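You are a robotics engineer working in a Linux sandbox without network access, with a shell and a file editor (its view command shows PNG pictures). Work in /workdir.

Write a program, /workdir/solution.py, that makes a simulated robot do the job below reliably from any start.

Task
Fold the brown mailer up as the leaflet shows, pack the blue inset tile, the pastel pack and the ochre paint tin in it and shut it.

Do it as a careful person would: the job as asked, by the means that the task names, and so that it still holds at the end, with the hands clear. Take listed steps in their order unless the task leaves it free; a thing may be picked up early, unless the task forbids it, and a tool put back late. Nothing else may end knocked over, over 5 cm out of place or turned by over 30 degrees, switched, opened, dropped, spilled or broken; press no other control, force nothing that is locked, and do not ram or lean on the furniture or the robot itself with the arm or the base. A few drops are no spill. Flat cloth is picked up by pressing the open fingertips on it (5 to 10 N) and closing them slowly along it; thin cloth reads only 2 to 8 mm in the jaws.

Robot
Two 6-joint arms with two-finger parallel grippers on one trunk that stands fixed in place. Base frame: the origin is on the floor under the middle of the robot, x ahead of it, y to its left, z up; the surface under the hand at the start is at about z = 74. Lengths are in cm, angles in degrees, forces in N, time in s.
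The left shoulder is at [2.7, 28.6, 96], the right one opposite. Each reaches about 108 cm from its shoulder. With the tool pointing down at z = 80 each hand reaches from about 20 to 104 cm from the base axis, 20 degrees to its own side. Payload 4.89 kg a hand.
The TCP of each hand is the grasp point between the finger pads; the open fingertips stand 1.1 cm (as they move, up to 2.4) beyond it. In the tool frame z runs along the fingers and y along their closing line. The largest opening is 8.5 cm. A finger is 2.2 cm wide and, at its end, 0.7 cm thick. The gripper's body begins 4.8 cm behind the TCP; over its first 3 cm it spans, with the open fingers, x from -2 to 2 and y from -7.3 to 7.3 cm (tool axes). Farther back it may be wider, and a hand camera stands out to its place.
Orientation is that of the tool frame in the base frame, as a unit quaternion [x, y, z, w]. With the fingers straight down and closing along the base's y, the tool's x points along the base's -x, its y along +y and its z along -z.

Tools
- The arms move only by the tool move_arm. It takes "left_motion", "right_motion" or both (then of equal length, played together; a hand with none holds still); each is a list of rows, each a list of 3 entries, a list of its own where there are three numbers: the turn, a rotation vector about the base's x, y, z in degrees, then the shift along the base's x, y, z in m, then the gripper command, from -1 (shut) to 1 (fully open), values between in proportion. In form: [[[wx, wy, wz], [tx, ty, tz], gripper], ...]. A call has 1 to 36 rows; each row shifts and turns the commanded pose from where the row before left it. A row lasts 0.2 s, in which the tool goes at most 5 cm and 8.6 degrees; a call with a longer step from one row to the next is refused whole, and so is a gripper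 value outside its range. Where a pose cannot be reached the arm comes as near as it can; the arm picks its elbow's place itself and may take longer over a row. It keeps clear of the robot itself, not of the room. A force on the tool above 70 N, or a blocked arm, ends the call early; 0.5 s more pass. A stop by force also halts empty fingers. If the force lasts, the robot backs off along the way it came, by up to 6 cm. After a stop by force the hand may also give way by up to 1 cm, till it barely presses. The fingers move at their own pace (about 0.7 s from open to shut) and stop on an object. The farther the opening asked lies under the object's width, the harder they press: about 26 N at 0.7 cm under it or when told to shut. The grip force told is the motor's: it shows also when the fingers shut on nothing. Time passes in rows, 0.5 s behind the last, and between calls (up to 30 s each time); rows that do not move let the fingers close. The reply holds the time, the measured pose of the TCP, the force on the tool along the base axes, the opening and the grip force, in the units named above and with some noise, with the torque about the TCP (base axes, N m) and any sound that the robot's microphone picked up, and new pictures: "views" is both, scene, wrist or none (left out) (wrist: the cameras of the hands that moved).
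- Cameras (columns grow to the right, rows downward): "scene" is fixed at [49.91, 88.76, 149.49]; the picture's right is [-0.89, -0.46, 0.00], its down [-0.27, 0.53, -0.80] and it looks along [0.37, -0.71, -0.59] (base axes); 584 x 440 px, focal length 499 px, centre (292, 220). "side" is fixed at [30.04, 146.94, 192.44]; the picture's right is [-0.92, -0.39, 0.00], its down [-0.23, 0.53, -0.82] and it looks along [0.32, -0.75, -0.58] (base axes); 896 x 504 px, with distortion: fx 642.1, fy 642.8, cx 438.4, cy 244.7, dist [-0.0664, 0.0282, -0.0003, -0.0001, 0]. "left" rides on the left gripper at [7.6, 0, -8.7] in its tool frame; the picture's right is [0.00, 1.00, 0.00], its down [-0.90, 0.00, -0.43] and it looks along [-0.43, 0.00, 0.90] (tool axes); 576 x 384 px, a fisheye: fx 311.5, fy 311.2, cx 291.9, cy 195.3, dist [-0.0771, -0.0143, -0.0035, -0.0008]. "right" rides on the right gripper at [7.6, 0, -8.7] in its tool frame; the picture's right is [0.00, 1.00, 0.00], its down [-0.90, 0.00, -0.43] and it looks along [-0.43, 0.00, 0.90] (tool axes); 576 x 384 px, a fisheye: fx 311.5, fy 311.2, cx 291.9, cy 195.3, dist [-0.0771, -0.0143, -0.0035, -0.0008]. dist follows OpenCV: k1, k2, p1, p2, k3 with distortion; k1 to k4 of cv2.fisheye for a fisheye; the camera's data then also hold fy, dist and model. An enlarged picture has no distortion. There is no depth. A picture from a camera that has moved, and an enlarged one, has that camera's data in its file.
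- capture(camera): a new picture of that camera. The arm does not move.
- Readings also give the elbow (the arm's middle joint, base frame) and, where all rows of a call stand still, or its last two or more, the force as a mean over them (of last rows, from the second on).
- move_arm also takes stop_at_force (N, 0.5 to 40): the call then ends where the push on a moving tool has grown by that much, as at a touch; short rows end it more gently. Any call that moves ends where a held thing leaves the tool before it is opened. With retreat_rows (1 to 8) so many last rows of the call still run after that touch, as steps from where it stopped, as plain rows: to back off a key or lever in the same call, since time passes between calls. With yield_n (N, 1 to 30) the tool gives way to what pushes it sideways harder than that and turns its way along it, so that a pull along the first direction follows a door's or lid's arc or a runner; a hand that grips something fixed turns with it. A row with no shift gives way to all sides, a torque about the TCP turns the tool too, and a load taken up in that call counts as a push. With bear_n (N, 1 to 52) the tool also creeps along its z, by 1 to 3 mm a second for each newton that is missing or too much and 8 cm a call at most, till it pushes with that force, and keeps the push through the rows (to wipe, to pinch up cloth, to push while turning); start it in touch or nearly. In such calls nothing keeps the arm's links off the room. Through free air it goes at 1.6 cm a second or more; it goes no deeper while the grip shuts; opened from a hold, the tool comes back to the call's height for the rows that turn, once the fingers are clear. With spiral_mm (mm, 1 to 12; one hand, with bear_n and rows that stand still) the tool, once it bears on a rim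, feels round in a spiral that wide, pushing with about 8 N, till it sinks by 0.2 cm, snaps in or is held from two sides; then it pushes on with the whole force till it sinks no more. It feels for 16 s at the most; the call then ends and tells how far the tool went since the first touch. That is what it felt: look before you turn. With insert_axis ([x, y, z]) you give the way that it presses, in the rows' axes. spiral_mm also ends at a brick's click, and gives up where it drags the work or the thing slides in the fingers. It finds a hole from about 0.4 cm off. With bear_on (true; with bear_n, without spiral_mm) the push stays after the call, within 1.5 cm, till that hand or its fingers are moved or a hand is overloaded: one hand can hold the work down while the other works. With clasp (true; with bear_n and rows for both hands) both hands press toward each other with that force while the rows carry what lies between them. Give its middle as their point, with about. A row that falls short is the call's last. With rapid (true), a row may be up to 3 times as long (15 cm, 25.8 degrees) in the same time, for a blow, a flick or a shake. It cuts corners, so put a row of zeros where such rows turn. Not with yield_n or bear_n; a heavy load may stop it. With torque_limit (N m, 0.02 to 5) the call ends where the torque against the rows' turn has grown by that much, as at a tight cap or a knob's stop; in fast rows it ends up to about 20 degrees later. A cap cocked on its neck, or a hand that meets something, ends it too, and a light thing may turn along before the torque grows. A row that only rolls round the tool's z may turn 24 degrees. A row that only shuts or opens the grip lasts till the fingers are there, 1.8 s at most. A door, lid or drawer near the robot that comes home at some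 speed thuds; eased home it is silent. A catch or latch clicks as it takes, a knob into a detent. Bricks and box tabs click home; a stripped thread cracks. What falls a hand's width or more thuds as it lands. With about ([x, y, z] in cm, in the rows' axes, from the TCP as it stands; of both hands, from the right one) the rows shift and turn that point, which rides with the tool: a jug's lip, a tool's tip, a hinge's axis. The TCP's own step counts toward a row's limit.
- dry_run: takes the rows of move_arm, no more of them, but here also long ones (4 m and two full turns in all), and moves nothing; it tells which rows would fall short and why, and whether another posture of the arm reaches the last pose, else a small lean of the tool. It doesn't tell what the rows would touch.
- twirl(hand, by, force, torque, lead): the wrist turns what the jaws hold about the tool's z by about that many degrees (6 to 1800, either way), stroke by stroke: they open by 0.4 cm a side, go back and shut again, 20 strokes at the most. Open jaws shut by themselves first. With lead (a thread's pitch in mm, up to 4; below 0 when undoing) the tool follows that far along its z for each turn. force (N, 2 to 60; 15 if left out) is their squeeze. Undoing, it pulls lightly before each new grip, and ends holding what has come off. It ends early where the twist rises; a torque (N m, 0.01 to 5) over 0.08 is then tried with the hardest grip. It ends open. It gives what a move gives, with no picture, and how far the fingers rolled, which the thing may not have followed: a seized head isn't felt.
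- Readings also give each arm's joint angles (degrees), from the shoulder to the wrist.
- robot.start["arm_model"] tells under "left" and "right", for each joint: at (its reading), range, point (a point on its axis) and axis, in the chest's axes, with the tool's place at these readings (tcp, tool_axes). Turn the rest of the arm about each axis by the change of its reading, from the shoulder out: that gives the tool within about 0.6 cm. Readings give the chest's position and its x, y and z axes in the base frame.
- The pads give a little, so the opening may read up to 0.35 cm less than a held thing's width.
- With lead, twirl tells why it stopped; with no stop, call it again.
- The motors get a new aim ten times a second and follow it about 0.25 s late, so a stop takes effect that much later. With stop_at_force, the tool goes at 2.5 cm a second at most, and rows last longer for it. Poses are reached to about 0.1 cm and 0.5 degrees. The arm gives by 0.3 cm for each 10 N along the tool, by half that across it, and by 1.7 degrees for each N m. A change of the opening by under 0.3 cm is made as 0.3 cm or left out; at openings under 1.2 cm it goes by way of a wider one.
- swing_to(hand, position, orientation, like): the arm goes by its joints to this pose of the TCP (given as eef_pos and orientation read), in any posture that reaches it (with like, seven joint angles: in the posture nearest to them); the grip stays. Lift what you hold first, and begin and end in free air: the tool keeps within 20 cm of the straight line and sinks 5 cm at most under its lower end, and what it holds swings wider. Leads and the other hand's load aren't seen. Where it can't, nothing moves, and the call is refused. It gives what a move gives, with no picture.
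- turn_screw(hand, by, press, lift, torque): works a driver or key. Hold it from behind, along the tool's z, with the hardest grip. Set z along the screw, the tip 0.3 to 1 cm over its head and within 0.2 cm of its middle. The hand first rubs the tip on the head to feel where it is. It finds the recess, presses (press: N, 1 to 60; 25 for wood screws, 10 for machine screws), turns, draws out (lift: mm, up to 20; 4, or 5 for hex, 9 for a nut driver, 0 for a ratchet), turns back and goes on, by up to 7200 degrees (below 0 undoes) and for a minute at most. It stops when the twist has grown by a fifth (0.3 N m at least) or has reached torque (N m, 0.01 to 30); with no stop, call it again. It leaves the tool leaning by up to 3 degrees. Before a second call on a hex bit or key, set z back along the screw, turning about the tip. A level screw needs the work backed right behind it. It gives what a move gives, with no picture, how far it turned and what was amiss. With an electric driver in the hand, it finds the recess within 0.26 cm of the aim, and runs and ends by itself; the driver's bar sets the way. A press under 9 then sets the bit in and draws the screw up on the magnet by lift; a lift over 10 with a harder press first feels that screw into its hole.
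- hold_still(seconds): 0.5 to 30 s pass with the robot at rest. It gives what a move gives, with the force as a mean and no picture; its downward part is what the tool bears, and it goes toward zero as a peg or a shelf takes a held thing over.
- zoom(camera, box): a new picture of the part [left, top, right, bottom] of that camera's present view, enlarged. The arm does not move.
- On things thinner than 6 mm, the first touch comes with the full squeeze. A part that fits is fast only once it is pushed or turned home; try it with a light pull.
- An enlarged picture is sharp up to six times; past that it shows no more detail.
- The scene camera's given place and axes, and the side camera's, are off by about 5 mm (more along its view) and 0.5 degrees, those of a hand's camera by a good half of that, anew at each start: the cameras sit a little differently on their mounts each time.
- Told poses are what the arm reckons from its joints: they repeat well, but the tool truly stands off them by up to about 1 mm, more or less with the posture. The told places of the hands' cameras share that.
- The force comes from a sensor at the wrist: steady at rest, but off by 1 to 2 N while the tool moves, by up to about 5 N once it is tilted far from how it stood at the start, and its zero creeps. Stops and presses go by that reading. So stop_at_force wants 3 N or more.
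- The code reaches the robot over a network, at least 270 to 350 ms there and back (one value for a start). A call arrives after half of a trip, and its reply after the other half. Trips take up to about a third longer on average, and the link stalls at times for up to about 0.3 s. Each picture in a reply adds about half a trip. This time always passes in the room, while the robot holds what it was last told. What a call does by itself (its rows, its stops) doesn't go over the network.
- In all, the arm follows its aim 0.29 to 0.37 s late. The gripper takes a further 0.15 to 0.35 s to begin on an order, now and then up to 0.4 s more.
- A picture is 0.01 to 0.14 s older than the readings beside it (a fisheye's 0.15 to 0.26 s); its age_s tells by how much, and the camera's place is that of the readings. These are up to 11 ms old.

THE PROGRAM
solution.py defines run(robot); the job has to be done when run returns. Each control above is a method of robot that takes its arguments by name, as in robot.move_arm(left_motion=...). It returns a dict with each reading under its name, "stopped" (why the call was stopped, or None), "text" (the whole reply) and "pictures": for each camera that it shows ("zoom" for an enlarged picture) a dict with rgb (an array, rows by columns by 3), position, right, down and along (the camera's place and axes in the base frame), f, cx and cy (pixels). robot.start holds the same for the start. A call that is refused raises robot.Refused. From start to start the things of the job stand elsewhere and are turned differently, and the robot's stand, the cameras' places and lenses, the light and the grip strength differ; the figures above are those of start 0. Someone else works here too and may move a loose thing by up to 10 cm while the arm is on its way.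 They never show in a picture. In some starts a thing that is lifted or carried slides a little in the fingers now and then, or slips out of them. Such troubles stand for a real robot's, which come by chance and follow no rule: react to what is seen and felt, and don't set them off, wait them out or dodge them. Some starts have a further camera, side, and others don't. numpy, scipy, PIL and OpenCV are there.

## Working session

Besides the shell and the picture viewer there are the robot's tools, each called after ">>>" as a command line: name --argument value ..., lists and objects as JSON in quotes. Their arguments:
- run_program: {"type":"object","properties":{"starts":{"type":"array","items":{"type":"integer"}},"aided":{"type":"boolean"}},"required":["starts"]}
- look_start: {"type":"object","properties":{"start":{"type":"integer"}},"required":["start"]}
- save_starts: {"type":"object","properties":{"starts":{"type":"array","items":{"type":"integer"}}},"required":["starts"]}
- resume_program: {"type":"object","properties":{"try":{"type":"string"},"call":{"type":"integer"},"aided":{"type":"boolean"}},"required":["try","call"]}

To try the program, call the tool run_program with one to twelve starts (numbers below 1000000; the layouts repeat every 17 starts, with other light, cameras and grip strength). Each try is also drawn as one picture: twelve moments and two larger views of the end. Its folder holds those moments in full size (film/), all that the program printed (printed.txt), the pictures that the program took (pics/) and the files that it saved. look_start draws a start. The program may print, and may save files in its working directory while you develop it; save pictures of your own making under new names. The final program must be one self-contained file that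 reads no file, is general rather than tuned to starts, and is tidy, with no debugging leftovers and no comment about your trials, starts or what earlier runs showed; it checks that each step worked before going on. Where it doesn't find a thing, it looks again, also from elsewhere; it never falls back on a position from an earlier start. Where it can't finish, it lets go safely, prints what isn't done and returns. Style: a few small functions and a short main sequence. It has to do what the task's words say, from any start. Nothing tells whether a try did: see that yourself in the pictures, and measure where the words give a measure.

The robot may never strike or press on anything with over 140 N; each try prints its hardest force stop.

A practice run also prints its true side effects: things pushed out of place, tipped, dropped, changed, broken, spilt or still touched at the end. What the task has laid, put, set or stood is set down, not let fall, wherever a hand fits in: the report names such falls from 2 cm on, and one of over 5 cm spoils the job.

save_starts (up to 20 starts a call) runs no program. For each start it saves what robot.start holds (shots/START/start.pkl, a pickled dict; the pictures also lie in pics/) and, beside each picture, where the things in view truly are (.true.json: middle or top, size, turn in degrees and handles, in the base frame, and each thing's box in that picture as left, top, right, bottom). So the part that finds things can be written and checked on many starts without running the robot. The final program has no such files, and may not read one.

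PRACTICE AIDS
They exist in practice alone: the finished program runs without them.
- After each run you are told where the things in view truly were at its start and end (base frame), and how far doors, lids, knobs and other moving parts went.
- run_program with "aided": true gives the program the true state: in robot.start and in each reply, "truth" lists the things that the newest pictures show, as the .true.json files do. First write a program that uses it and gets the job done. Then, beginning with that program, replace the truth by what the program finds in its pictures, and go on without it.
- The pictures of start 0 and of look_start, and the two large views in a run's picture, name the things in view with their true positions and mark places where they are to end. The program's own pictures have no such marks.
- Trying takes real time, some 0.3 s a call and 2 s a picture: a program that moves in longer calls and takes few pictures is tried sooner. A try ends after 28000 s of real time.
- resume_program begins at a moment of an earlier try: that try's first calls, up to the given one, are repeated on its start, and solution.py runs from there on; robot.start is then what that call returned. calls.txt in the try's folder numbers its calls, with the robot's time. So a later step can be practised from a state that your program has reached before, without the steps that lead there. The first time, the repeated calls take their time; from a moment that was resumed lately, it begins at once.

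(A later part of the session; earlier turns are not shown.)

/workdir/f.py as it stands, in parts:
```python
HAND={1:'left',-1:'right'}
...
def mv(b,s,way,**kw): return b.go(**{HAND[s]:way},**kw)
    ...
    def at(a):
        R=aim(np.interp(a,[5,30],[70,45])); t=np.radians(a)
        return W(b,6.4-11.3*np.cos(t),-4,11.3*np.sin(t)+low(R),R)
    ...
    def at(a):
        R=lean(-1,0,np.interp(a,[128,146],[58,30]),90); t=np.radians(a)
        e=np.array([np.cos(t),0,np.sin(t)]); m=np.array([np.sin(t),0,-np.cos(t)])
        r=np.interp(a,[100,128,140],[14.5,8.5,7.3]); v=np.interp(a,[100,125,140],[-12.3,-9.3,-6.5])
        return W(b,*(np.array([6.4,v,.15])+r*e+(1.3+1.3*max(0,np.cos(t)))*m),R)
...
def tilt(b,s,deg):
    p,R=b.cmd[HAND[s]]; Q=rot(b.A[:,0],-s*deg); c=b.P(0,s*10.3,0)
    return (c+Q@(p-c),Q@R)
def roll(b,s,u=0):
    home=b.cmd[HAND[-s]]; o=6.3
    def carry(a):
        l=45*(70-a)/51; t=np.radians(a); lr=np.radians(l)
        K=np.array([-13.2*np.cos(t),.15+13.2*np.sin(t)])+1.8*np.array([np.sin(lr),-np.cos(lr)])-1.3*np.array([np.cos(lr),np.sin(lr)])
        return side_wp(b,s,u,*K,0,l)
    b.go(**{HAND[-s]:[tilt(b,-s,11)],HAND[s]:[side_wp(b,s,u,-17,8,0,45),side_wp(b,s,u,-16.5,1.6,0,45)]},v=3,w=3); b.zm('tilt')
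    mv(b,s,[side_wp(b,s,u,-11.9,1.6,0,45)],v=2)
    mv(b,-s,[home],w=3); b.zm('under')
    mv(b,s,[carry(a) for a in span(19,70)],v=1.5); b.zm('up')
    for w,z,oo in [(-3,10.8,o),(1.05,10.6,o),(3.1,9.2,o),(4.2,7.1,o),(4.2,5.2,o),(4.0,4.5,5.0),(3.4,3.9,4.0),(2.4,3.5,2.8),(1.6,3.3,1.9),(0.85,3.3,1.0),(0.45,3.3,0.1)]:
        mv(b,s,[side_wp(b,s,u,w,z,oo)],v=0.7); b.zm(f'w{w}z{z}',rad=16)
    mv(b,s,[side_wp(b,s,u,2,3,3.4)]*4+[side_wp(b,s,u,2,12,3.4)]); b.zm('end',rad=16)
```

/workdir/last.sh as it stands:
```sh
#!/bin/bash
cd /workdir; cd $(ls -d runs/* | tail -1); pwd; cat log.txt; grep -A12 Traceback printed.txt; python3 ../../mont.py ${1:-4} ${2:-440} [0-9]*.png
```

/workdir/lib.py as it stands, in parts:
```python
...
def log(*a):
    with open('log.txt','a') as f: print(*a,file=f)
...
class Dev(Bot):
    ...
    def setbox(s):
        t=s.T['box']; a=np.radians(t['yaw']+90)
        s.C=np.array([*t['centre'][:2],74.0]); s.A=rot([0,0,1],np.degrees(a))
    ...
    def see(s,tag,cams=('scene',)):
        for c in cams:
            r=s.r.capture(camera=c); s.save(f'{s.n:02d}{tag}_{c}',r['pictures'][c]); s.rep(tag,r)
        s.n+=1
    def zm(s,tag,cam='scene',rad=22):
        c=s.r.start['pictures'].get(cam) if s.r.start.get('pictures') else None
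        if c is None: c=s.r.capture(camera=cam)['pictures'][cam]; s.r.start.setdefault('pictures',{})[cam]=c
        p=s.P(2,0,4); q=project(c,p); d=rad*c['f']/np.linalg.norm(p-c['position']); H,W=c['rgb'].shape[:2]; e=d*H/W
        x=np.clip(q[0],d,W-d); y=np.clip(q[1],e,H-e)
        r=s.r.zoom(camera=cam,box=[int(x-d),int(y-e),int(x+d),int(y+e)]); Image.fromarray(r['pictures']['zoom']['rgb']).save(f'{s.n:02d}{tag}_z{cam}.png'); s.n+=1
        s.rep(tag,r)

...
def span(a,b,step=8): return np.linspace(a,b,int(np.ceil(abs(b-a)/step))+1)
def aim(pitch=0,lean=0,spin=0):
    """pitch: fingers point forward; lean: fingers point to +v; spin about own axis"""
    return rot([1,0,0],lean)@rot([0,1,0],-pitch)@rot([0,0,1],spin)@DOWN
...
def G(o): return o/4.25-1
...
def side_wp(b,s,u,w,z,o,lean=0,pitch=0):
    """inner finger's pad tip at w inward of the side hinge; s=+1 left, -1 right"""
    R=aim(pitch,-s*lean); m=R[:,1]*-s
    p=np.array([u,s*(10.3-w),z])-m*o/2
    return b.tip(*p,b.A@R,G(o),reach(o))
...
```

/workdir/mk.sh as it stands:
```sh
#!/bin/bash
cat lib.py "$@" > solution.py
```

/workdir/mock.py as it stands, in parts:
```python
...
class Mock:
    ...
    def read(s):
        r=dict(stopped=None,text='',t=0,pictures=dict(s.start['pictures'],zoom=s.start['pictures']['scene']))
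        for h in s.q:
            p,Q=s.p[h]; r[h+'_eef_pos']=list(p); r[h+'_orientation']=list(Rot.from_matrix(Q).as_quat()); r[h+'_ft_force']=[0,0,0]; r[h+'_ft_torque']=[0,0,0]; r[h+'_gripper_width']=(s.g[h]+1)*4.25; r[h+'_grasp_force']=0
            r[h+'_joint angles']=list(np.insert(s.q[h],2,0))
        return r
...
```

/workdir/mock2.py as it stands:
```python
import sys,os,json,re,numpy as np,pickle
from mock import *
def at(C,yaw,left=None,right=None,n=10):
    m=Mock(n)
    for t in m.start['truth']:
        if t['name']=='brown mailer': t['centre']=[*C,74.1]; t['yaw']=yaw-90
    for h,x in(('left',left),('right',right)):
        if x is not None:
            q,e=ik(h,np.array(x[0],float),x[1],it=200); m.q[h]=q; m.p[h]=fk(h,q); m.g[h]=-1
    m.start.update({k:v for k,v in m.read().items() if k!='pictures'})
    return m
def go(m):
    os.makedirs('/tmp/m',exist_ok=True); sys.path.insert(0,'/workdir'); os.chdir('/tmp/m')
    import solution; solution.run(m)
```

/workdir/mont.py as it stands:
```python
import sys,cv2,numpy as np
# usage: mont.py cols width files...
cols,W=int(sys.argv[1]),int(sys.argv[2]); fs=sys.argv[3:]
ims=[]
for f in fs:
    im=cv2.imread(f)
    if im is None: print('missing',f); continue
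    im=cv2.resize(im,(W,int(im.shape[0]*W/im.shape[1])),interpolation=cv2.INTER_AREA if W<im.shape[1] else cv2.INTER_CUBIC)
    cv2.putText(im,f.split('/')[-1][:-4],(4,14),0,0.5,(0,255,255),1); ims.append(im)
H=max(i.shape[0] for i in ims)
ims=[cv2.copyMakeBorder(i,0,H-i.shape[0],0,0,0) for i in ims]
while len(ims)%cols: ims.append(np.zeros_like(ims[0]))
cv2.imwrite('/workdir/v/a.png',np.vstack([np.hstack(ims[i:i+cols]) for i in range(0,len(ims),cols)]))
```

View /workdir/v/a.png

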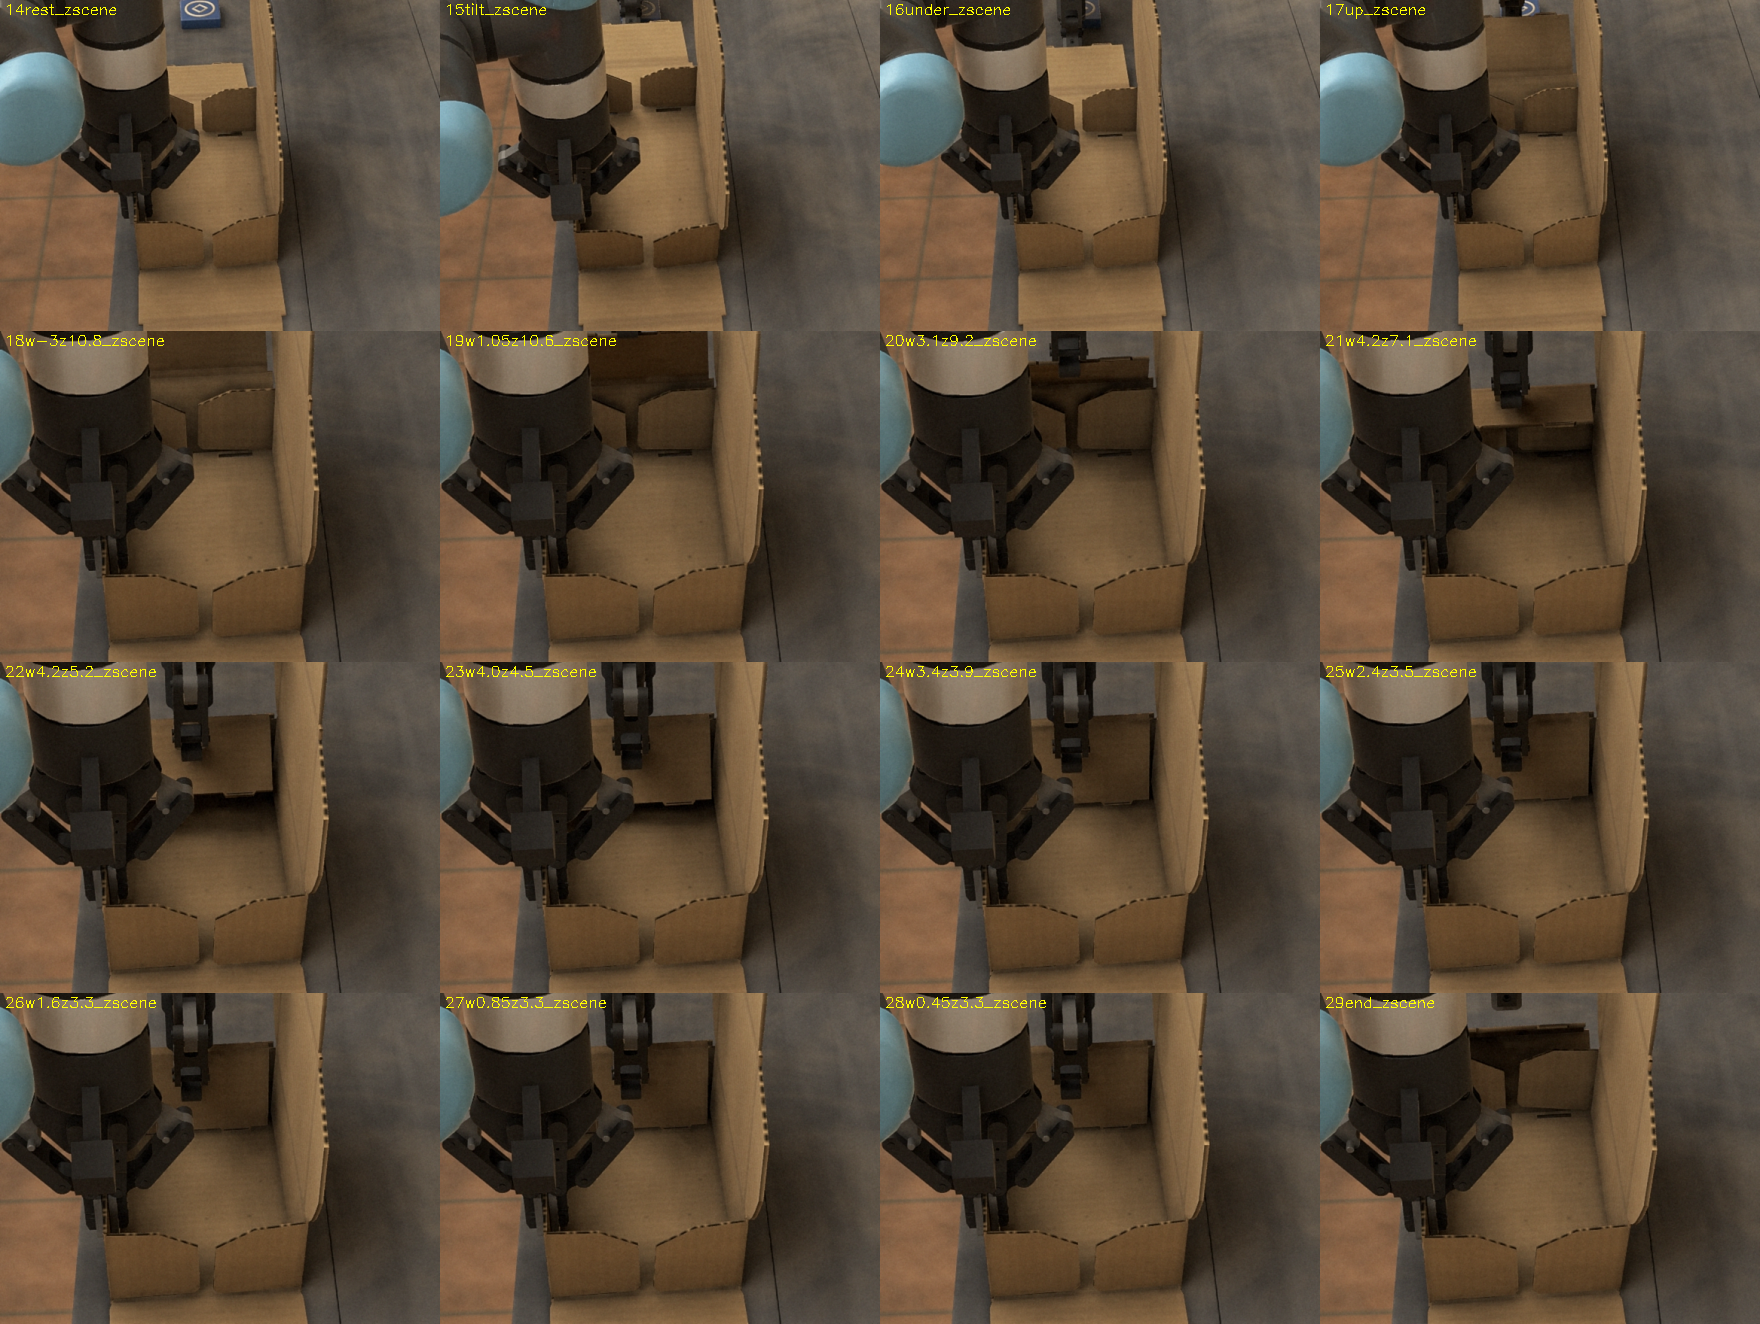

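```bash
cd /workdir && cut -c1-110 runs/025_start10/calls.txt | tail -45
```

```text
67 168.5 s zoom
68 171.2 s move_arm
69 175.8 s move_arm
70 180.6 s hold_still
71 180.9 s zoom
72 185.3 s move_arm
73 185.6 s zoom
74 190.7 s move_arm
75 192.9 s move_arm
76 195.7 s hold_still
77 195.9 s zoom
78 198.9 s move_arm
79 199.2 s zoom
80 207.3 s move_arm
81 207.6 s zoom
82 209.6 s move_arm
83 211.3 s move_arm
84 211.6 s zoom
85 215.9 s move_arm
86 216.2 s zoom
87 218.4 s move_arm
88 218.7 s zoom
89 221.2 s move_arm
90 221.4 s zoom
91 223.6 s move_arm
92 223.8 s zoom
93 225.9 s move_arm
94 226.2 s zoom
95 228.1 s move_arm
96 228.4 s zoom
97 230.6 s move_arm
98 230.9 s zoom
99 233.1 s move_arm
100 233.3 s zoom
101 235.5 s move_arm
102 235.8 s zoom
103 237.3 s move_arm
104 237.6 s zoom
105 239.1 s move_arm
106 239.3 s zoom
107 240.8 s move_arm
108 241.1 s zoom
109 244.1 s move_arm
110 245.3 s move_arm
111 245.6 s zoom
```

```bash
cd /workdir && cat > t.py <<'E'
def run(robot):
    b=Dev(robot); b.see('x',['scene']); b.setbox(); s=1; b.grip['left']=G(6.3)
    b.see('a',['left','right'])
    for w,z,oo in [(4.0,4.5,5.0),(3.4,3.9,4.0),(2.4,3.5,2.8)]:
        mv(b,s,[side_wp(b,s,0,w,z,oo)],v=0.7); b.see(f'w{w}z{z}',['left','right'])
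    try: b.zm('side','side',rad=14)
    except Exception as e: log(e)
E
./mk.sh f.py t.py
```

```text
(no output)
```

>>> resume_program --try "runs/025_start10" --call 96 --aided true

```text
start 10: the program ran to its end; ended at 240 s after 14 calls; force stops 0; side effects: order box front is still touched; order box left side is still touched; order box left inner is still touched; picture: runs/026_start10/film.png
truly, at the start (base frame, cm): brown mailer middle [69.8, -6.6, 74.1], turned -85.0 degrees; blue inset tile middle [67.7, 30.1, 74.8], turned -88.0 degrees; brown mailer inside top [70.2, -6.6, 74.3], turned -85.0 degrees; pastel pack middle [71.6, -40.9, 74.8], turned -16.0 degrees; ochre paint tin middle [91.8, -38.0, 74.8], turned -88.0 degrees; brown mailer left inner wall middle [67.9, 13.7, 74.1], turned to 0.0 degrees (shut 90.0, open 0.0); brown mailer left front ear middle [59.2, 5.3, 74.1], turned to -0.0 degrees (shut 90.0, open 0.0); brown mailer left wall top middle [68.2, 10.3, 74.1], turned to 0.0 degrees (shut 90.0, open 0.0); brown mailer left outer wall middle [68.5, 6.8, 74.1], turned to 0.0 degrees (shut 90.0, open 0.0); brown mailer right inner wall middle [71.6, -27.0, 74.1], turned to 0.0 degrees (shut 90.0, open 0.0); brown mailer left back ear middle [78.0, 7.0, 74.1], turned to 0.0 degrees (shut 90.0, open 0.0); brown mailer right wall top middle [71.3, -23.6, 74.1], turned to 0.0 degrees (shut 90.0, open 0.0); brown mailer right front ear middle [61.5, -20.3, 74.1], turned to -0.0 degrees (shut 90.0, open 0.0); brown mailer front wall middle [60.3, -7.5, 74.1], turned to 0.0 degrees (shut 90.0, open 0.0); brown mailer right outer wall middle [71.0, -20.1, 74.1], turned to 0.0 degrees (shut 90.0, open 0.0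); brown mailer right back ear middle [80.3, -18.6, 74.1], turned to 0.0 degrees (shut 90.0, open 0.0)
truly, at the end (base frame, cm): brown mailer middle [67.6, -4.3, 74.2], turned -88.0 degrees; blue inset tile middle [67.7, 30.1, 74.8], turned -88.0 degrees; brown mailer inside top [68.0, -4.3, 74.3], turned -88.0 degrees; pastel pack middle [71.6, -40.9, 74.8], turned -16.0 degrees; ochre paint tin middle [91.8, -38.0, 74.8], turned -88.0 degrees; brown mailer left wall top middle [67.3, 5.7, 80.4], turned to 99.5 degrees (shut 90.0, open 0.0); brown mailer left inner wall middle [67.3, 4.3, 77.4], turned to 60.6 degrees (shut 90.0, open 0.0); brown mailer left outer wall middle [67.2, 6.0, 77.3], turned to 89.5 degrees (shut 90.0, open 0.0); brown mailer left front ear middle [63.7, 5.5, 77.2], turned to 89.6 degrees (shut 90.0, open 0.0); brown mailer left back ear middle [71.0, 5.8, 77.4], turned to 89.5 degrees (shut 90.0, open 0.0); brown mailer right front ear middle [64.5, -14.4, 77.2], turned to 90.8 degrees (shut 90.0, open 0.0); brown mailer front wall middle [61.2, -4.6, 77.3], turned to 89.9 degrees (shut 90.0, open 0.0); brown mailer left lid wing middle [74.3, 7.5, 86.8], turned to 1.1 degrees (shut 90.0, open 0.0); brown mailer right back ear middle [71.8, -14.4, 77.4], turned to 84.7 degrees (shut 90.0, open 0.0); brown mailer right outer wall middle [68.2, -17.8, 74.2], turned to 0.1 degrees (shut 90.0, open 0.0); brown mailer back wall middle [74.2, -4.1, 77.3], turned to 86.3 degrees (shut 90.0, open 0.0)
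truly, parts that move: brown mailer left inner wall turns from 90 (shut) to 0 (open) degrees: 0 at the start, 0 to 60.6 on the way, 60.6 at the end; brown mailer left front ear turns from 90 (shut) to 0 (open) degrees: -0 at the start, -6.5 to 160.9 on the way, 89.6 at the end; brown mailer left wall top turns from 90 (shut) to 0 (open) degrees: 0 at the start, 0 to 99.7 on the way, 99.5 at the end; brown mailer left outer wall turns from 90 (shut) to 0 (open) degrees: 0 at the start, 0 to 90.4 on the way, 89.5 at the end; brown mailer right inner wall turns from 90 (shut) to 0 (open) degrees: 0 at the start, 0 to 0 on the way, -0 at the end; brown mailer left back ear turns from 90 (shut) to 0 (open) degrees: 0 at the start, -20.7 to 150.6 on the way, 89.5 at the end; brown mailer right wall top turns from 90 (shut) to 0 (open) degrees: 0 at the start, 0 to 1 on the way, 0.9 at the end; brown mailer right front ear turns from 90 (shut) to 0 (open) degrees: -0 at the start, -6.5 to 155.6 on the way, 90.8 at the end
```

```bash
cd /workdir && ./last.sh 4 460
```

```text
/workdir/runs/026_start10
x B=86 F=90 eBL=90 eBR=85 eFL=93 eFR=91 iL=12 oL=90 tL=99 box[6.6, -0.4, 0.1] 2 t0 | l[6.2 8.8 4.5] F[0.4 -1.7 4.6] w6.51 r[0.4 -6.1 2.8] F[-0.6 0.8 4.5] w0.27
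a   | l[-0.0 9.2 4.5] F[0.3 -1.7 4.6] w6.51 r[-6.4 -5.5 2.8] F[-0.6 0.8 4.5] w0.27
a   | l[-0.0 9.2 4.5] F[0.3 -1.7 4.6] w6.51 r[-6.4 -5.5 2.8] F[-0.6 0.8 4.5] w0.27
w4.0z4.5 iL=18  | l[0.0 8.8 4.5] F[-0.7 -1.5 4.2] w5.24 r[-6.3 -5.5 2.8] F[-1.1 0.6 5.4] w0.27
w4.0z4.5   | l[0.0 8.8 4.5] F[-0.7 -1.5 4.2] w5.24 r[-6.3 -5.5 2.8] F[-1.1 0.6 5.4] w0.27
w3.4z3.9 eFL=91 iL=40  | l[0.0 8.8 4.0] F[-1.2 -3.8 5.8] w4.29 r[-6.3 -5.5 2.8] F[-0.0 1.8 4.1] w0.27
w3.4z3.9   | l[0.0 8.8 4.0] F[-1.2 -3.8 5.8] w4.29 r[-6.3 -5.5 2.8] F[-0.0 1.8 4.1] w0.27
w2.4z3.5 eFL=90 iL=60  | l[0.0 9.1 3.8] F[-2.5 -5.3 9.2] w3.51 r[-6.3 -5.5 2.8] F[0.4 3.9 4.3] w0.27
w2.4z3.5   | l[0.0 9.1 3.8] F[-2.5 -5.3 9.2] w3.51 r[-6.3 -5.5 2.8] F[0.4 3.9 4.3] w0.27
side   | l[0.0 9.1 3.8] F[-2.5 -5.3 9.2] w3.51 r[-6.3 -5.5 2.8] F[0.4 3.9 4.3] w0.27
```

View /workdir/v/a.png

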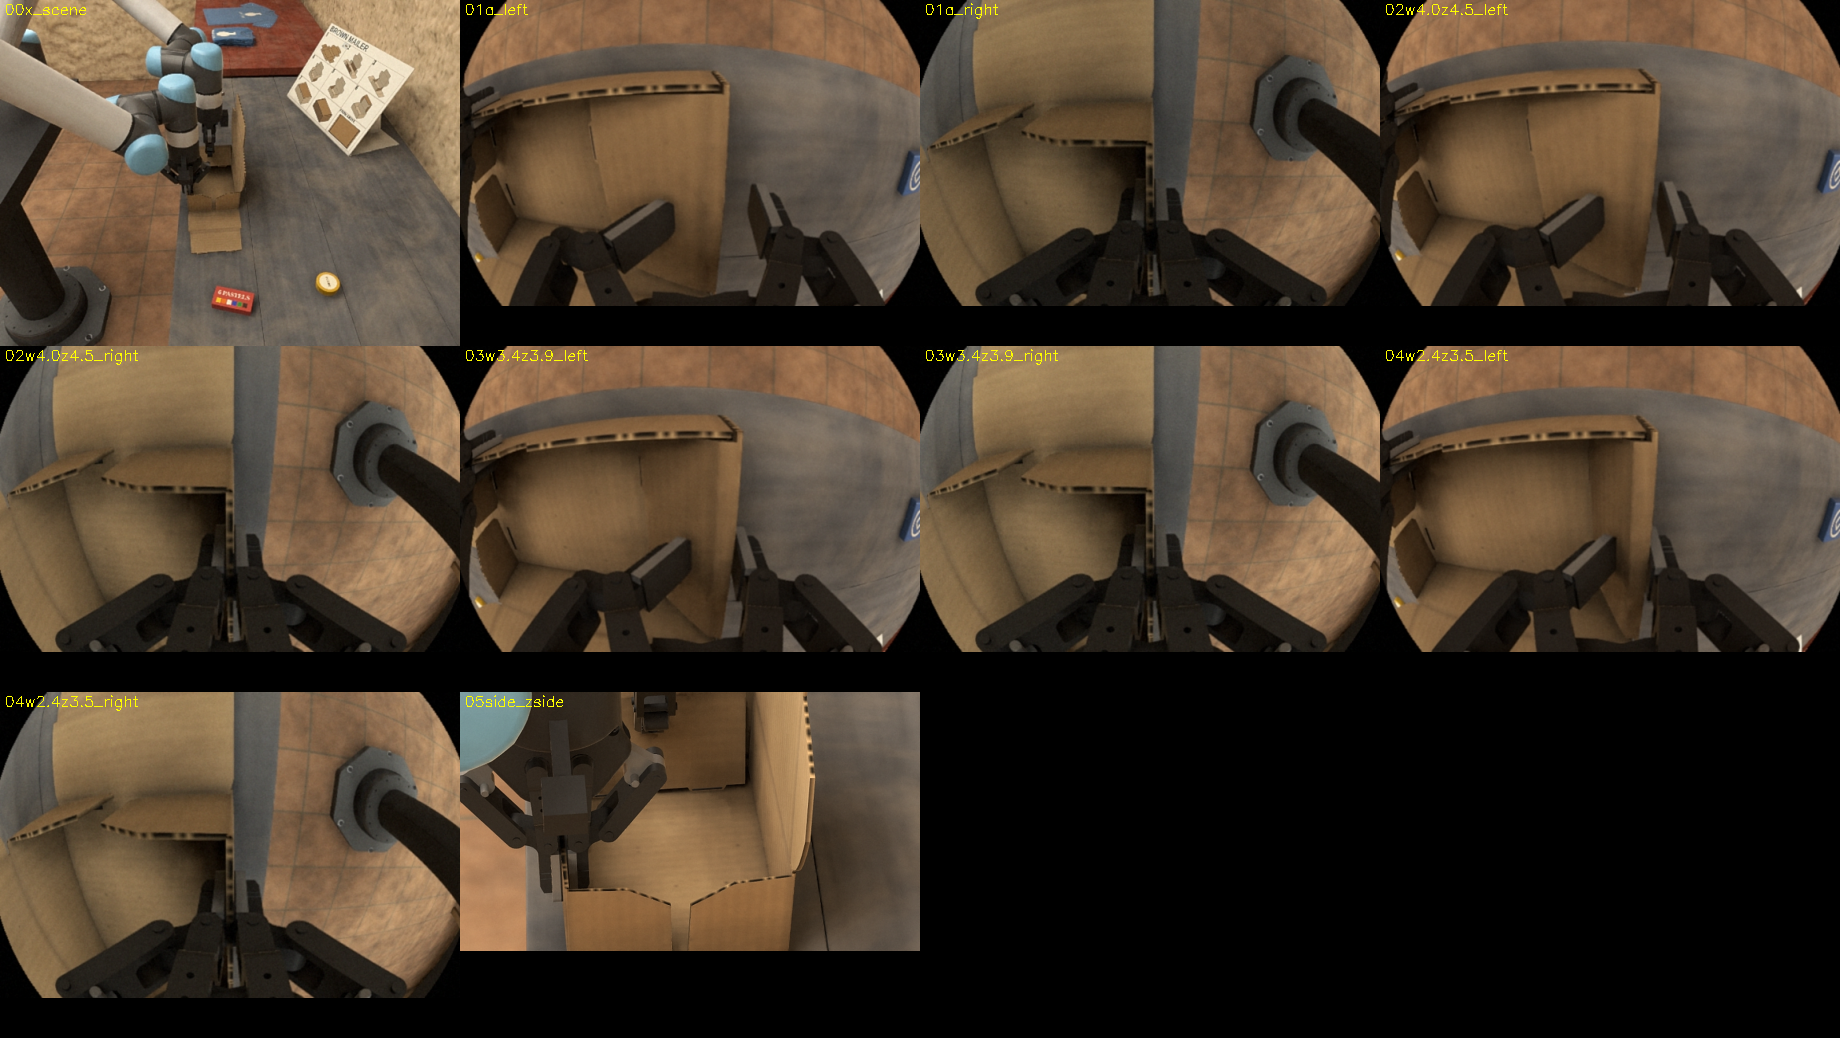

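```bash
cd /workdir
python3 - <<'E'
s=open('f.py').read()
i=s.index('def roll(')
s=s[:i]+'''def roll(b,s,u=0):
    home=b.cmd[HAND[-s]]
    def carry(a,l=42):
        t=np.radians(a); lr=np.radians(l); m=np.array([np.cos(lr),np.sin(lr)]); e=np.array([-np.cos(t),np.sin(t)])
        K=[0,.15]+(13.2*e+1.8*np.array([np.sin(lr),-np.cos(lr)]) if a<90-l else 11.4*e)-1.3*m
        return side_wp(b,s,u,*K,0,l)
    def over(a,o,l):
        t=np.radians(a)
        return side_wp(b,s,u,5.1*np.sin(t)-.4*np.cos(t),6.45+5.1*np.cos(t)+.3*np.sin(t),o,l)
    def down(a):
        t=np.radians(a); r=np.interp(a,[0,90],[4.4,3.2]); l=np.interp(a,[0,40],[28,0])
        w=.7+r*np.cos(t)+.15*np.sin(t); z=6.35-r*np.sin(t)+.15*np.cos(t)
        return side_wp(b,s,u,w,z,(w+np.interp(a,[0,40,90],[1,.35,.15]))/np.cos(np.radians(l)),l)
    b.go(**{HAND[-s]:[tilt(b,-s,11)],HAND[s]:[side_wp(b,s,u,-17,8,0,42),side_wp(b,s,u,-16.5,1.6,0,42)]},v=3,w=3)
    mv(b,s,[side_wp(b,s,u,-11.9,1.6,0,42)],v=2)
    mv(b,-s,[home],w=3); b.zm('under')
    mv(b,s,[carry(a) for a in span(19,70)],v=1.5); b.see('up',[HAND[s]])
    mv(b,s,[over(a,0,np.interp(a,[10,50],[42,35])) for a in span(10,50)],v=1); b.see('over',[HAND[s]])
    mv(b,s,[over(50,o,35) for o in np.linspace(0,7,13)]); b.see('open',[HAND[s]])
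    mv(b,s,[over(a,7,np.interp(a,[50,90],[35,28])) for a in span(50,90)],v=1); b.see('flat',[HAND[s]])
    for a in (0,25,50,70):
        mv(b,s,[down(x) for x in span(a,min(90,a+25),5)],v=.7); b.see(f'd{a}',[HAND[s]])
    p=b.cmd[HAND[s]][0]; mv(b,s,[(p,None,-1)]); b.see('shut',[HAND[s]])
    mv(b,s,[(p,None,G(3.4))]);mv(b,s,[(p+[0,0,9],None)]); b.see('end',[HAND[s]]); b.zm('end',rad=16)
'''
open('f.py','w').write(s)
E
cat > t.py <<'E'
def run(robot):
    b=Dev(robot); b.see('x',['scene']); b.setbox(); roll(b,1)
E
./mk.sh f.py t.py; python3 -c "
from mock2 import *; go(at((67.6,-4.4),1,([77,17,87],aim(0,-58,90)),([61.2,-10,79.2],aim(0,0,90))))"
```

```text
(no output)
```

>>> resume_program --try "runs/025_start10" --call 79 --aided true

```text
start 10: the program ran to its end; ended at 248 s after 29 calls; force stops 0; side effects: order box front is still touched; picture: runs/027_start10/film.png
truly, at the start (base frame, cm): brown mailer middle [69.8, -6.6, 74.1], turned -85.0 degrees; blue inset tile middle [67.7, 30.1, 74.8], turned -88.0 degrees; brown mailer inside top [70.2, -6.6, 74.3], turned -85.0 degrees; pastel pack middle [71.6, -40.9, 74.8], turned -16.0 degrees; ochre paint tin middle [91.8, -38.0, 74.8], turned -88.0 degrees; brown mailer left inner wall middle [67.9, 13.7, 74.1], turned to 0.0 degrees (shut 90.0, open 0.0); brown mailer left front ear middle [59.2, 5.3, 74.1], turned to -0.0 degrees (shut 90.0, open 0.0); brown mailer left wall top middle [68.2, 10.3, 74.1], turned to 0.0 degrees (shut 90.0, open 0.0); brown mailer left outer wall middle [68.5, 6.8, 74.1], turned to 0.0 degrees (shut 90.0, open 0.0); brown mailer right inner wall middle [71.6, -27.0, 74.1], turned to 0.0 degrees (shut 90.0, open 0.0); brown mailer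 left back ear middle [78.0, 7.0, 74.1], turned to 0.0 degrees (shut 90.0, open 0.0); brown mailer right wall top middle [71.3, -23.6, 74.1], turned to 0.0 degrees (shut 90.0, open 0.0); brown mailer right front ear middle [61.5, -20.3, 74.1], turned to -0.0 degrees (shut 90.0, open 0.0); brown mailer front wall middle [60.3, -7.5, 74.1], turned to 0.0 degrees (shut 90.0, open 0.0); brown mailer right outer wall middle [71.0, -20.1, 74.1], turned to 0.0 degrees (shut 90.0, open 0.0); brown mailer right back ear middle [80.3, -18.6, 74.1], turned to 0.0 degrees (shut 90.0, open 0.0)
truly, at the end (base frame, cm): brown mailer middle [67.6, -4.5, 74.2], turned -88.0 degrees; blue inset tile middle [67.7, 30.1, 74.8], turned -88.0 degrees; brown mailer inside top [68.0, -4.5, 74.3], turned -88.0 degrees; pastel pack middle [71.6, -40.9, 74.8], turned -16.0 degrees; ochre paint tin middle [91.8, -38.0, 74.8], turned -88.0 degrees; brown mailer right front ear middle [64.5, -14.6, 77.2], turned to 90.8 degrees (shut 90.0, open 0.0); brown mailer front wall middle [61.2, -4.7, 77.3], turned to 89.7 degrees (shut 90.0, open 0.0); brown mailer left lid wing middle [74.2, 7.3, 86.8], turned to 1.1 degrees (shut 90.0, open 0.0); brown mailer left inner wall middle [67.2, 6.7, 81.0], turned to 45.6 degrees (shut 90.0, open 0.0); brown mailer left wall top middle [67.1, 9.7, 79.4], turned to 58.1 degrees (shut 90.0, open 0.0); brown mailer right back ear middle [71.7, -14.6, 77.3], turned to 84.7 degrees (shut 90.0, open 0.0); brown mailer right outer wall middle [68.1, -18.0, 74.2], turned to 0.6 degrees (shut 90.0, open 0.0); brown mailer left back ear middle [71.0, 5.8, 77.3], turned to 87.5 degrees (shut 90.0, open 0.0); brown mailer left front ear middle [63.7, 5.4, 77.2],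 turned to 89.0 degrees (shut 90.0, open 0.0); brown mailer left outer wall middle [67.2, 7.8, 76.6], turned to 51.3 degrees (shut 90.0, open 0.0); brown mailer lid middle [74.7, -4.2, 86.7], turned to 1.0 degrees (shut 90.0, open 0.0)
truly, parts that move: brown mailer left inner wall turns from 90 (shut) to 0 (open) degrees: 0 at the start, 0 to 80.1 on the way, 45.6 at the end; brown mailer left front ear turns from 90 (shut) to 0 (open) degrees: -0 at the start, -6.5 to 160.9 on the way, 89 at the end; brown mailer left wall top turns from 90 (shut) to 0 (open) degrees: 0 at the start, 0 to 98.6 on the way, 58.1 at the end; brown mailer left outer wall turns from 90 (shut) to 0 (open) degrees: 0 at the start, 0 to 90.4 on the way, 51.3 at the end; brown mailer right inner wall turns from 90 (shut) to 0 (open) degrees: 0 at the start, 0 to 0 on the way, -0 at the end; brown mailer left back ear turns from 90 (shut) to 0 (open) degrees: 0 at the start, -20.7 to 150.6 on the way, 87.5 at the end; brown mailer right wall top turns from 90 (shut) to 0 (open) degrees: 0 at the start, 0 to 1 on the way, 0.9 at the end; brown mailer right front ear turns from 90 (shut) to 0 (open) degrees: -0 at the start, -6.5 to 155.6 on the way, 90.8 at the end
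```

```bash
cd /workdir && ./last.sh 5 380; grep -i -m5 "click\|sound" runs/027*/printed.txt
```

```text
/workdir/runs/027_start10
x B=90 F=90 LID=2 eBR=85 eFL=94 eFR=91 box[6.7, -0.4, 0.2] 2 t0 | l[15.9 21.9 11.2] F[0.2 -1.6 -1.7] r[0.5 -6.2 2.8] F[0.1 0.1 4.9] w0.27
under eBL=87 iL=6 oL=12 tL=7  | l[-0.1 22.3 1.8] F[0.0 0.0 -1.0] r[-6.4 -5.6 2.8] F[-0.7 -3.0 5.4] w0.27
up oL=61 tL=8  | l[-0.1 15.3 10.2] F[0.4 0.6 -0.9] r[-6.4 -5.6 2.8] F[-0.3 -1.4 4.9] w0.27
over eBL=90 iL=14 oL=90 tL=32  | l[-0.0 6.9 10.3] F[0.1 0.9 1.9] r[-6.4 -5.6 2.8] F[-0.9 -3.0 6.9] w0.27
open iL=11 tL=34  | l[-0.1 9.7 8.3] F[0.2 -0.8 2.1] w7.07 r[-6.4 -5.6 2.8] F[0.1 -0.4 5.3] w0.27
flat B=88 tL=74  | l[-0.1 8.4 5.4] F[1.4 -0.7 2.2] w7.07 r[-6.4 -5.6 2.8] F[-0.6 -0.1 5.3] w0.27
d0 iL=18 oL=87 tL=94  | l[-0.1 8.5 4.7] F[-0.3 -0.8 2.8] w5.16 r[-6.4 -5.5 2.8] F[0.3 0.4 4.8] w0.27
d25 eFL=90 iL=37 oL=89 tL=98  | l[-0.1 8.9 3.9] F[-0.4 -1.5 3.3] w3.51 r[-6.4 -5.5 2.8] F[-0.2 -1.1 4.7] w0.27
      ! stopped in row 6 (left hand): the held thing left the tool; the commanded pose is now the measured one
   (resume)
d50 iL=62  | l[0.0 9.5 3.3] F[-1.4 -0.6 5.4] w2.05 r[-6.4 -5.5 2.8] F[2.0 2.0 -0.9] w0.27
d70 iL=79 tL=86  | l[0.0 9.7 3.3] F[-1.4 -7.1 2.2] w1.81 r[-6.4 -5.5 2.8] F[1.1 5.7 -0.4] w0.27
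shut   | l[0.0 9.7 3.3] F[-1.5 -6.6 2.4] w1.76 r[-6.4 -5.4 2.8] F[1.4 5.5 -0.1] w0.27
end eBL=88 eFL=89 iL=46 oL=51 tL=58  | l[0.1 9.9 12.2] F[0.2 -0.6 -0.4] w3.43 r[-6.4 -5.6 2.8] F[0.1 -0.5 0.3] w0.27
end   | l[0.1 9.9 12.2] F[0.2 -0.6 -0.4] w3.43 r[-6.4 -5.6 2.8] F[0.1 -0.5 0.3] w0.27
```

View /workdir/v/a.png

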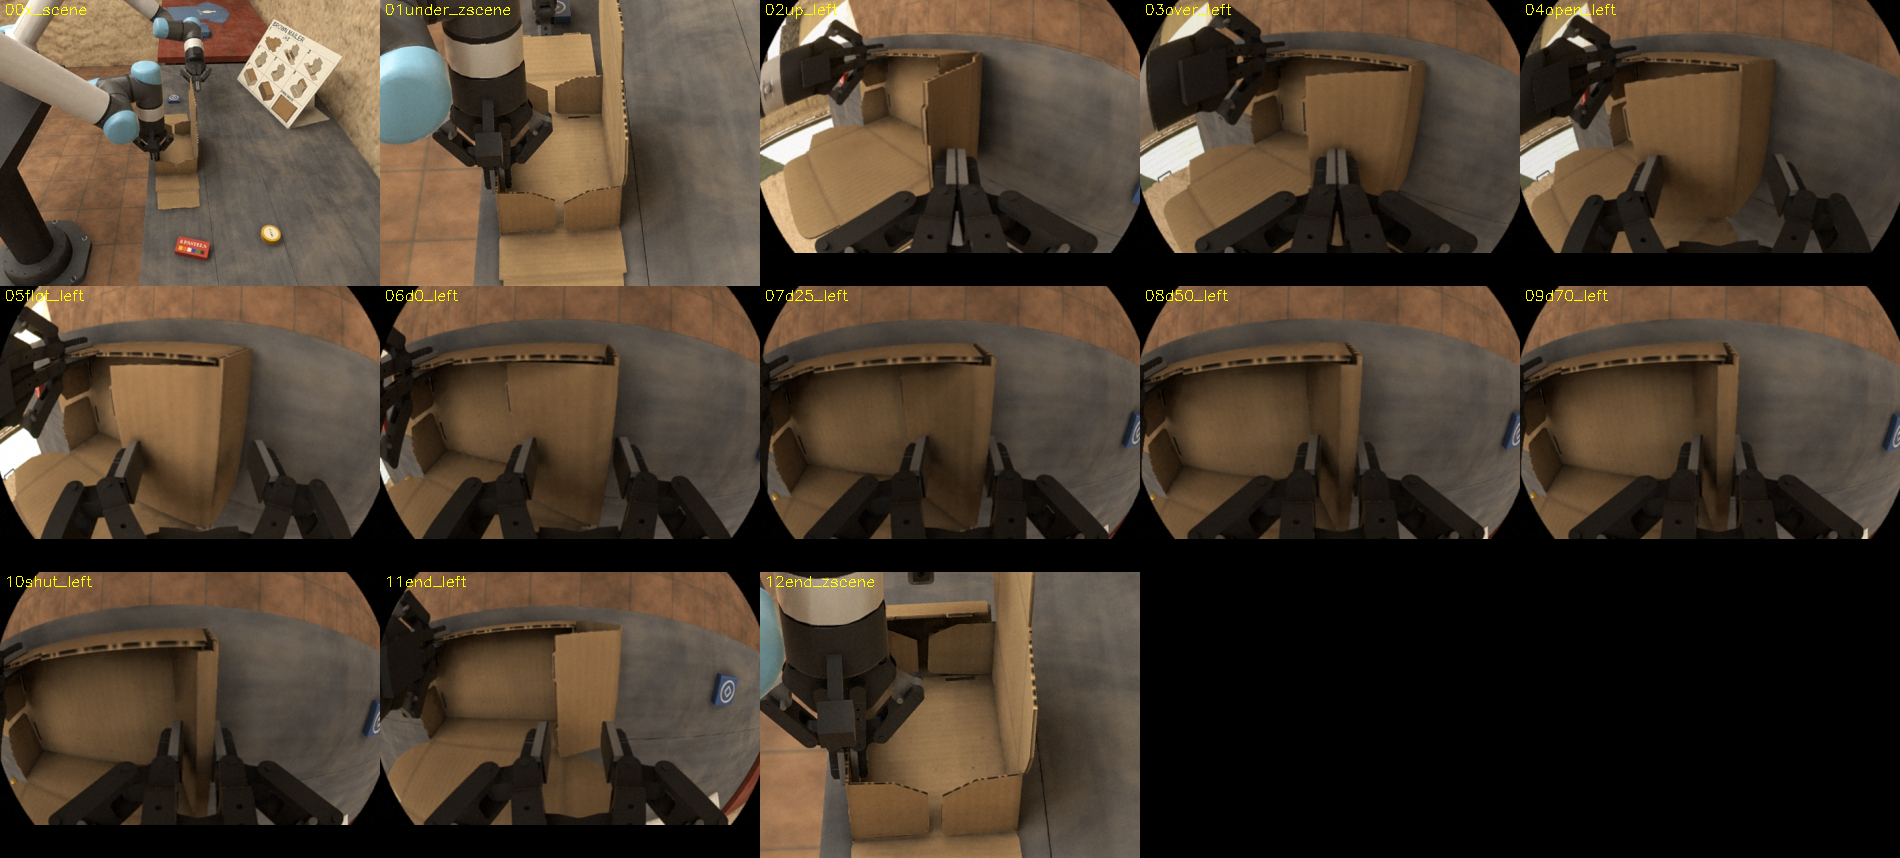

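```bash
cd /workdir && cut -c1-60 runs/027_start10/calls.txt | sed -n 78,110p | tr '\n' ';'; python3 - <<'E'
s=open('f.py').read()
s=s.replace("def roll(b,s,u=0):","def roll(b,s,u=0,skip=False):")
s=s.replace("r=np.interp(a,[0,90],[4.4,3.2])","r=np.interp(a,[0,30,72,90],[4.5,5.2,5.4,4.7])")
i=s.index("    b.go(**{HAND[-s]:[tilt(b,-s,11)]"); j=s.index("    for a in (0,25,50,70):")
s=s[:i]+"    if not skip:\n"+''.join('    '+l+'\n' for l in s[i:j].splitlines())+s[j:]
s=s.replace("""    for a in (0,25,50,70):
        mv(b,s,[down(x) for x in span(a,min(90,a+25),5)],v=.7); b.see(f'd{a}',[HAND[s]])""","""    for a,c in ((0,40),(40,70),(70,80),(80,90)):
        mv(b,s,[down(x) for x in span(a,c,4)],v=.7); b.see(f'd{c}',[HAND[s]])""")
open('f.py','w').write(s)
E
cat > t.py <<'E'
def run(robot):
    b=Dev(robot); b.see('x',['scene']); b.setbox(); b.grip['left']=G(7); roll(b,1,skip=True)
E
./mk.sh f.py t.py; tail -32 f.py
```

```text
78 198.9 s move_arm;79 199.2 s zoom;80 199.6 s capture;81 207.7 s move_arm;82 209.2 s move_arm;83 211.0 s move_arm;84 211.3 s capture;85 211.7 s zoom;86 215.4 s move_arm;87 215.7 s capture;88 219.2 s move_arm;89 219.4 s capture;90 223.3 s move_arm;91 223.6 s capture;92 226.1 s move_arm;93 226.3 s capture;94 228.8 s move_arm;95 229.1 s capture;96 232.2 s move_arm;97 232.5 s capture;98 235.4 s move_arm;99 237.5 s move_arm;100 237.8 s capture;101 240.1 s move_arm;102 240.4 s capture;103 241.9 s move_arm;104 242.2 s capture;105 244.9 s move_arm;106 246.4 s move_arm;107 246.7 s capture;108 247.3 s zoom;def pinch(b,s):
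    R=lean(s,0,0,-90); v=s*5.5
    mv(b,s,[W(b,-7,s*12,13,R,6),W(b,-7,v,10,R,6),W(b,-7,v,3.3,R,6),W(b,-6.4,v,3.3,R,6)])
    p=b.cmd[HAND[s]][0]; mv(b,s,[(p,None,-1)]); mv(b,s,[(p-[0,0,.15],None,-1)]); b.zm('pinch')
def tilt(b,s,deg):
    p,R=b.cmd[HAND[s]]; Q=rot(b.A[:,0],-s*deg); c=b.P(0,s*10.3,0)
    return (c+Q@(p-c),Q@R)
def roll(b,s,u=0,skip=False):
    home=b.cmd[HAND[-s]]
    def carry(a,l=42):
        t=np.radians(a); lr=np.radians(l); m=np.array([np.cos(lr),np.sin(lr)]); e=np.array([-np.cos(t),np.sin(t)])
        K=[0,.15]+(13.2*e+1.8*np.array([np.sin(lr),-np.cos(lr)]) if a<90-l else 11.4*e)-1.3*m
        return side_wp(b,s,u,*K,0,l)
    def over(a,o,l):
        t=np.radians(a)
        return side_wp(b,s,u,5.1*np.sin(t)-.4*np.cos(t),6.45+5.1*np.cos(t)+.3*np.sin(t),o,l)
    def down(a):
        t=np.radians(a); r=np.interp(a,[0,30,72,90],[4.5,5.2,5.4,4.7]); l=np.interp(a,[0,40],[28,0])
        w=.7+r*np.cos(t)+.15*np.sin(t); z=6.35-r*np.sin(t)+.15*np.cos(t)
        return side_wp(b,s,u,w,z,(w+np.interp(a,[0,40,90],[1,.35,.15]))/np.cos(np.radians(l)),l)
    if not skip:
        b.go(**{HAND[-s]:[tilt(b,-s,11)],HAND[s]:[side_wp(b,s,u,-17,8,0,42),side_wp(b,s,u,-16.5,1.6,0,42)]},v=3,w=3)
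        mv(b,s,[side_wp(b,s,u,-11.9,1.6,0,42)],v=2)
        mv(b,-s,[home],w=3); b.zm('under')
        mv(b,s,[carry(a) for a in span(19,70)],v=1.5); b.see('up',[HAND[s]])
        mv(b,s,[over(a,0,np.interp(a,[10,50],[42,35])) for a in span(10,50)],v=1); b.see('over',[HAND[s]])
        mv(b,s,[over(50,o,35) for o in np.linspace(0,7,13)]); b.see('open',[HAND[s]])
        mv(b,s,[over(a,7,np.interp(a,[50,90],[35,28])) for a in span(50,90)],v=1); b.see('flat',[HAND[s]])
    for a,c in ((0,40),(40,70),(70,80),(80,90)):
        mv(b,s,[down(x) for x in span(a,c,4)],v=.7); b.see(f'd{c}',[HAND[s]])
    p=b.cmd[HAND[s]][0]; mv(b,s,[(p,None,-1)]); b.see('shut',[HAND[s]])
    mv(b,s,[(p,None,G(3.4))]);mv(b,s,[(p+[0,0,9],None)]); b.see('end',[HAND[s]]); b.zm('end',rad=16)
```

>>> resume_program --try "runs/027_start10" --call 93 --aided true

```text
start 10: the program ran to its end; ended at 254 s after 17 calls; force stops 0; side effects: order box front is still touched; picture: runs/028_start10/film.png
truly, at the start (base frame, cm): brown mailer middle [69.8, -6.6, 74.1], turned -85.0 degrees; blue inset tile middle [67.7, 30.1, 74.8], turned -88.0 degrees; brown mailer inside top [70.2, -6.6, 74.3], turned -85.0 degrees; pastel pack middle [71.6, -40.9, 74.8], turned -16.0 degrees; ochre paint tin middle [91.8, -38.0, 74.8], turned -88.0 degrees; brown mailer left inner wall middle [67.9, 13.7, 74.1], turned to 0.0 degrees (shut 90.0, open 0.0); brown mailer left front ear middle [59.2, 5.3, 74.1], turned to -0.0 degrees (shut 90.0, open 0.0); brown mailer left wall top middle [68.2, 10.3, 74.1], turned to 0.0 degrees (shut 90.0, open 0.0); brown mailer left outer wall middle [68.5, 6.8, 74.1], turned to 0.0 degrees (shut 90.0, open 0.0); brown mailer right inner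 wall middle [71.6, -27.0, 74.1], turned to 0.0 degrees (shut 90.0, open 0.0); brown mailer left back ear middle [78.0, 7.0, 74.1], turned to 0.0 degrees (shut 90.0, open 0.0); brown mailer right wall top middle [71.3, -23.6, 74.1], turned to 0.0 degrees (shut 90.0, open 0.0); brown mailer right front ear middle [61.5, -20.3, 74.1], turned to -0.0 degrees (shut 90.0, open 0.0); brown mailer front wall middle [60.3, -7.5, 74.1], turned to 0.0 degrees (shut 90.0, open 0.0); brown mailer right outer wall middle [71.0, -20.1, 74.1], turned to 0.0 degrees (shut 90.0, open 0.0); brown mailer right back ear middle [80.3, -18.6, 74.1], turned to 0.0 degrees (shut 90.0, open 0.0)
truly, at the end (base frame, cm): brown mailer middle [67.6, -4.5, 74.2], turned -88.0 degrees; blue inset tile middle [67.7, 30.1, 74.8], turned -88.0 degrees; brown mailer inside top [68.0, -4.5, 74.3], turned -88.0 degrees; pastel pack middle [71.6, -40.9, 74.8], turned -16.0 degrees; ochre paint tin middle [91.8, -38.0, 74.8], turned -88.0 degrees; brown mailer right front ear middle [64.4, -14.6, 77.2], turned to 90.7 degrees (shut 90.0, open 0.0); brown mailer front wall middle [61.2, -4.7, 77.3], turned to 89.6 degrees (shut 90.0, open 0.0); brown mailer left wall top middle [67.3, 5.5, 80.5], turned to 77.6 degrees (shut 90.0, open 0.0); brown mailer left lid wing middle [74.1, 7.3, 86.8], turned to 1.1 degrees (shut 90.0, open 0.0); brown mailer left inner wall middle [67.3, 5.1, 77.5], turned to 101.6 degrees (shut 90.0, open 0.0); brown mailer left outer wall middle [67.3, 5.8, 77.3], turned to 89.7 degrees (shut 90.0, open 0.0); brown mailer left back ear middle [70.9, 5.6, 77.3], turned to 89.6 degrees (shut 90.0, open 0.0); brown mailer left front ear middle [63.7, 5.4, 77.2], turned to 89.6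 degrees (shut 90.0, open 0.0); brown mailer right back ear middle [71.7, -14.6, 77.3], turned to 84.7 degrees (shut 90.0, open 0.0); brown mailer right outer wall middle [68.1, -18.0, 74.2], turned to 0.6 degrees (shut 90.0, open 0.0); brown mailer lid middle [74.6, -4.3, 86.7], turned to 0.7 degrees (shut 90.0, open 0.0)
truly, parts that move: brown mailer left inner wall turns from 90 (shut) to 0 (open) degrees: 0 at the start, 0 to 109.3 on the way, 101.6 at the end; brown mailer left front ear turns from 90 (shut) to 0 (open) degrees: -0 at the start, -0 to 94 on the way, 89.6 at the end; brown mailer left wall top turns from 90 (shut) to 0 (open) degrees: 0 at the start, 0 to 98.6 on the way, 77.6 at the end; brown mailer left outer wall turns from 90 (shut) to 0 (open) degrees: 0 at the start, 0 to 90.4 on the way, 89.7 at the end; brown mailer right inner wall turns from 90 (shut) to 0 (open) degrees: 0 at the start, 0 to 0 on the way, 0 at the end; brown mailer left back ear turns from 90 (shut) to 0 (open) degrees: 0 at the start, 0 to 90.1 on the way, 89.6 at the end; brown mailer right wall top turns from 90 (shut) to 0 (open) degrees: 0 at the start, 0 to 0.9 on the way, 0.9 at the end; brown mailer right front ear turns from 90 (shut) to 0 (open) degrees: -0 at the start, -0 to 91 on the way, 90.7 at the end
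```

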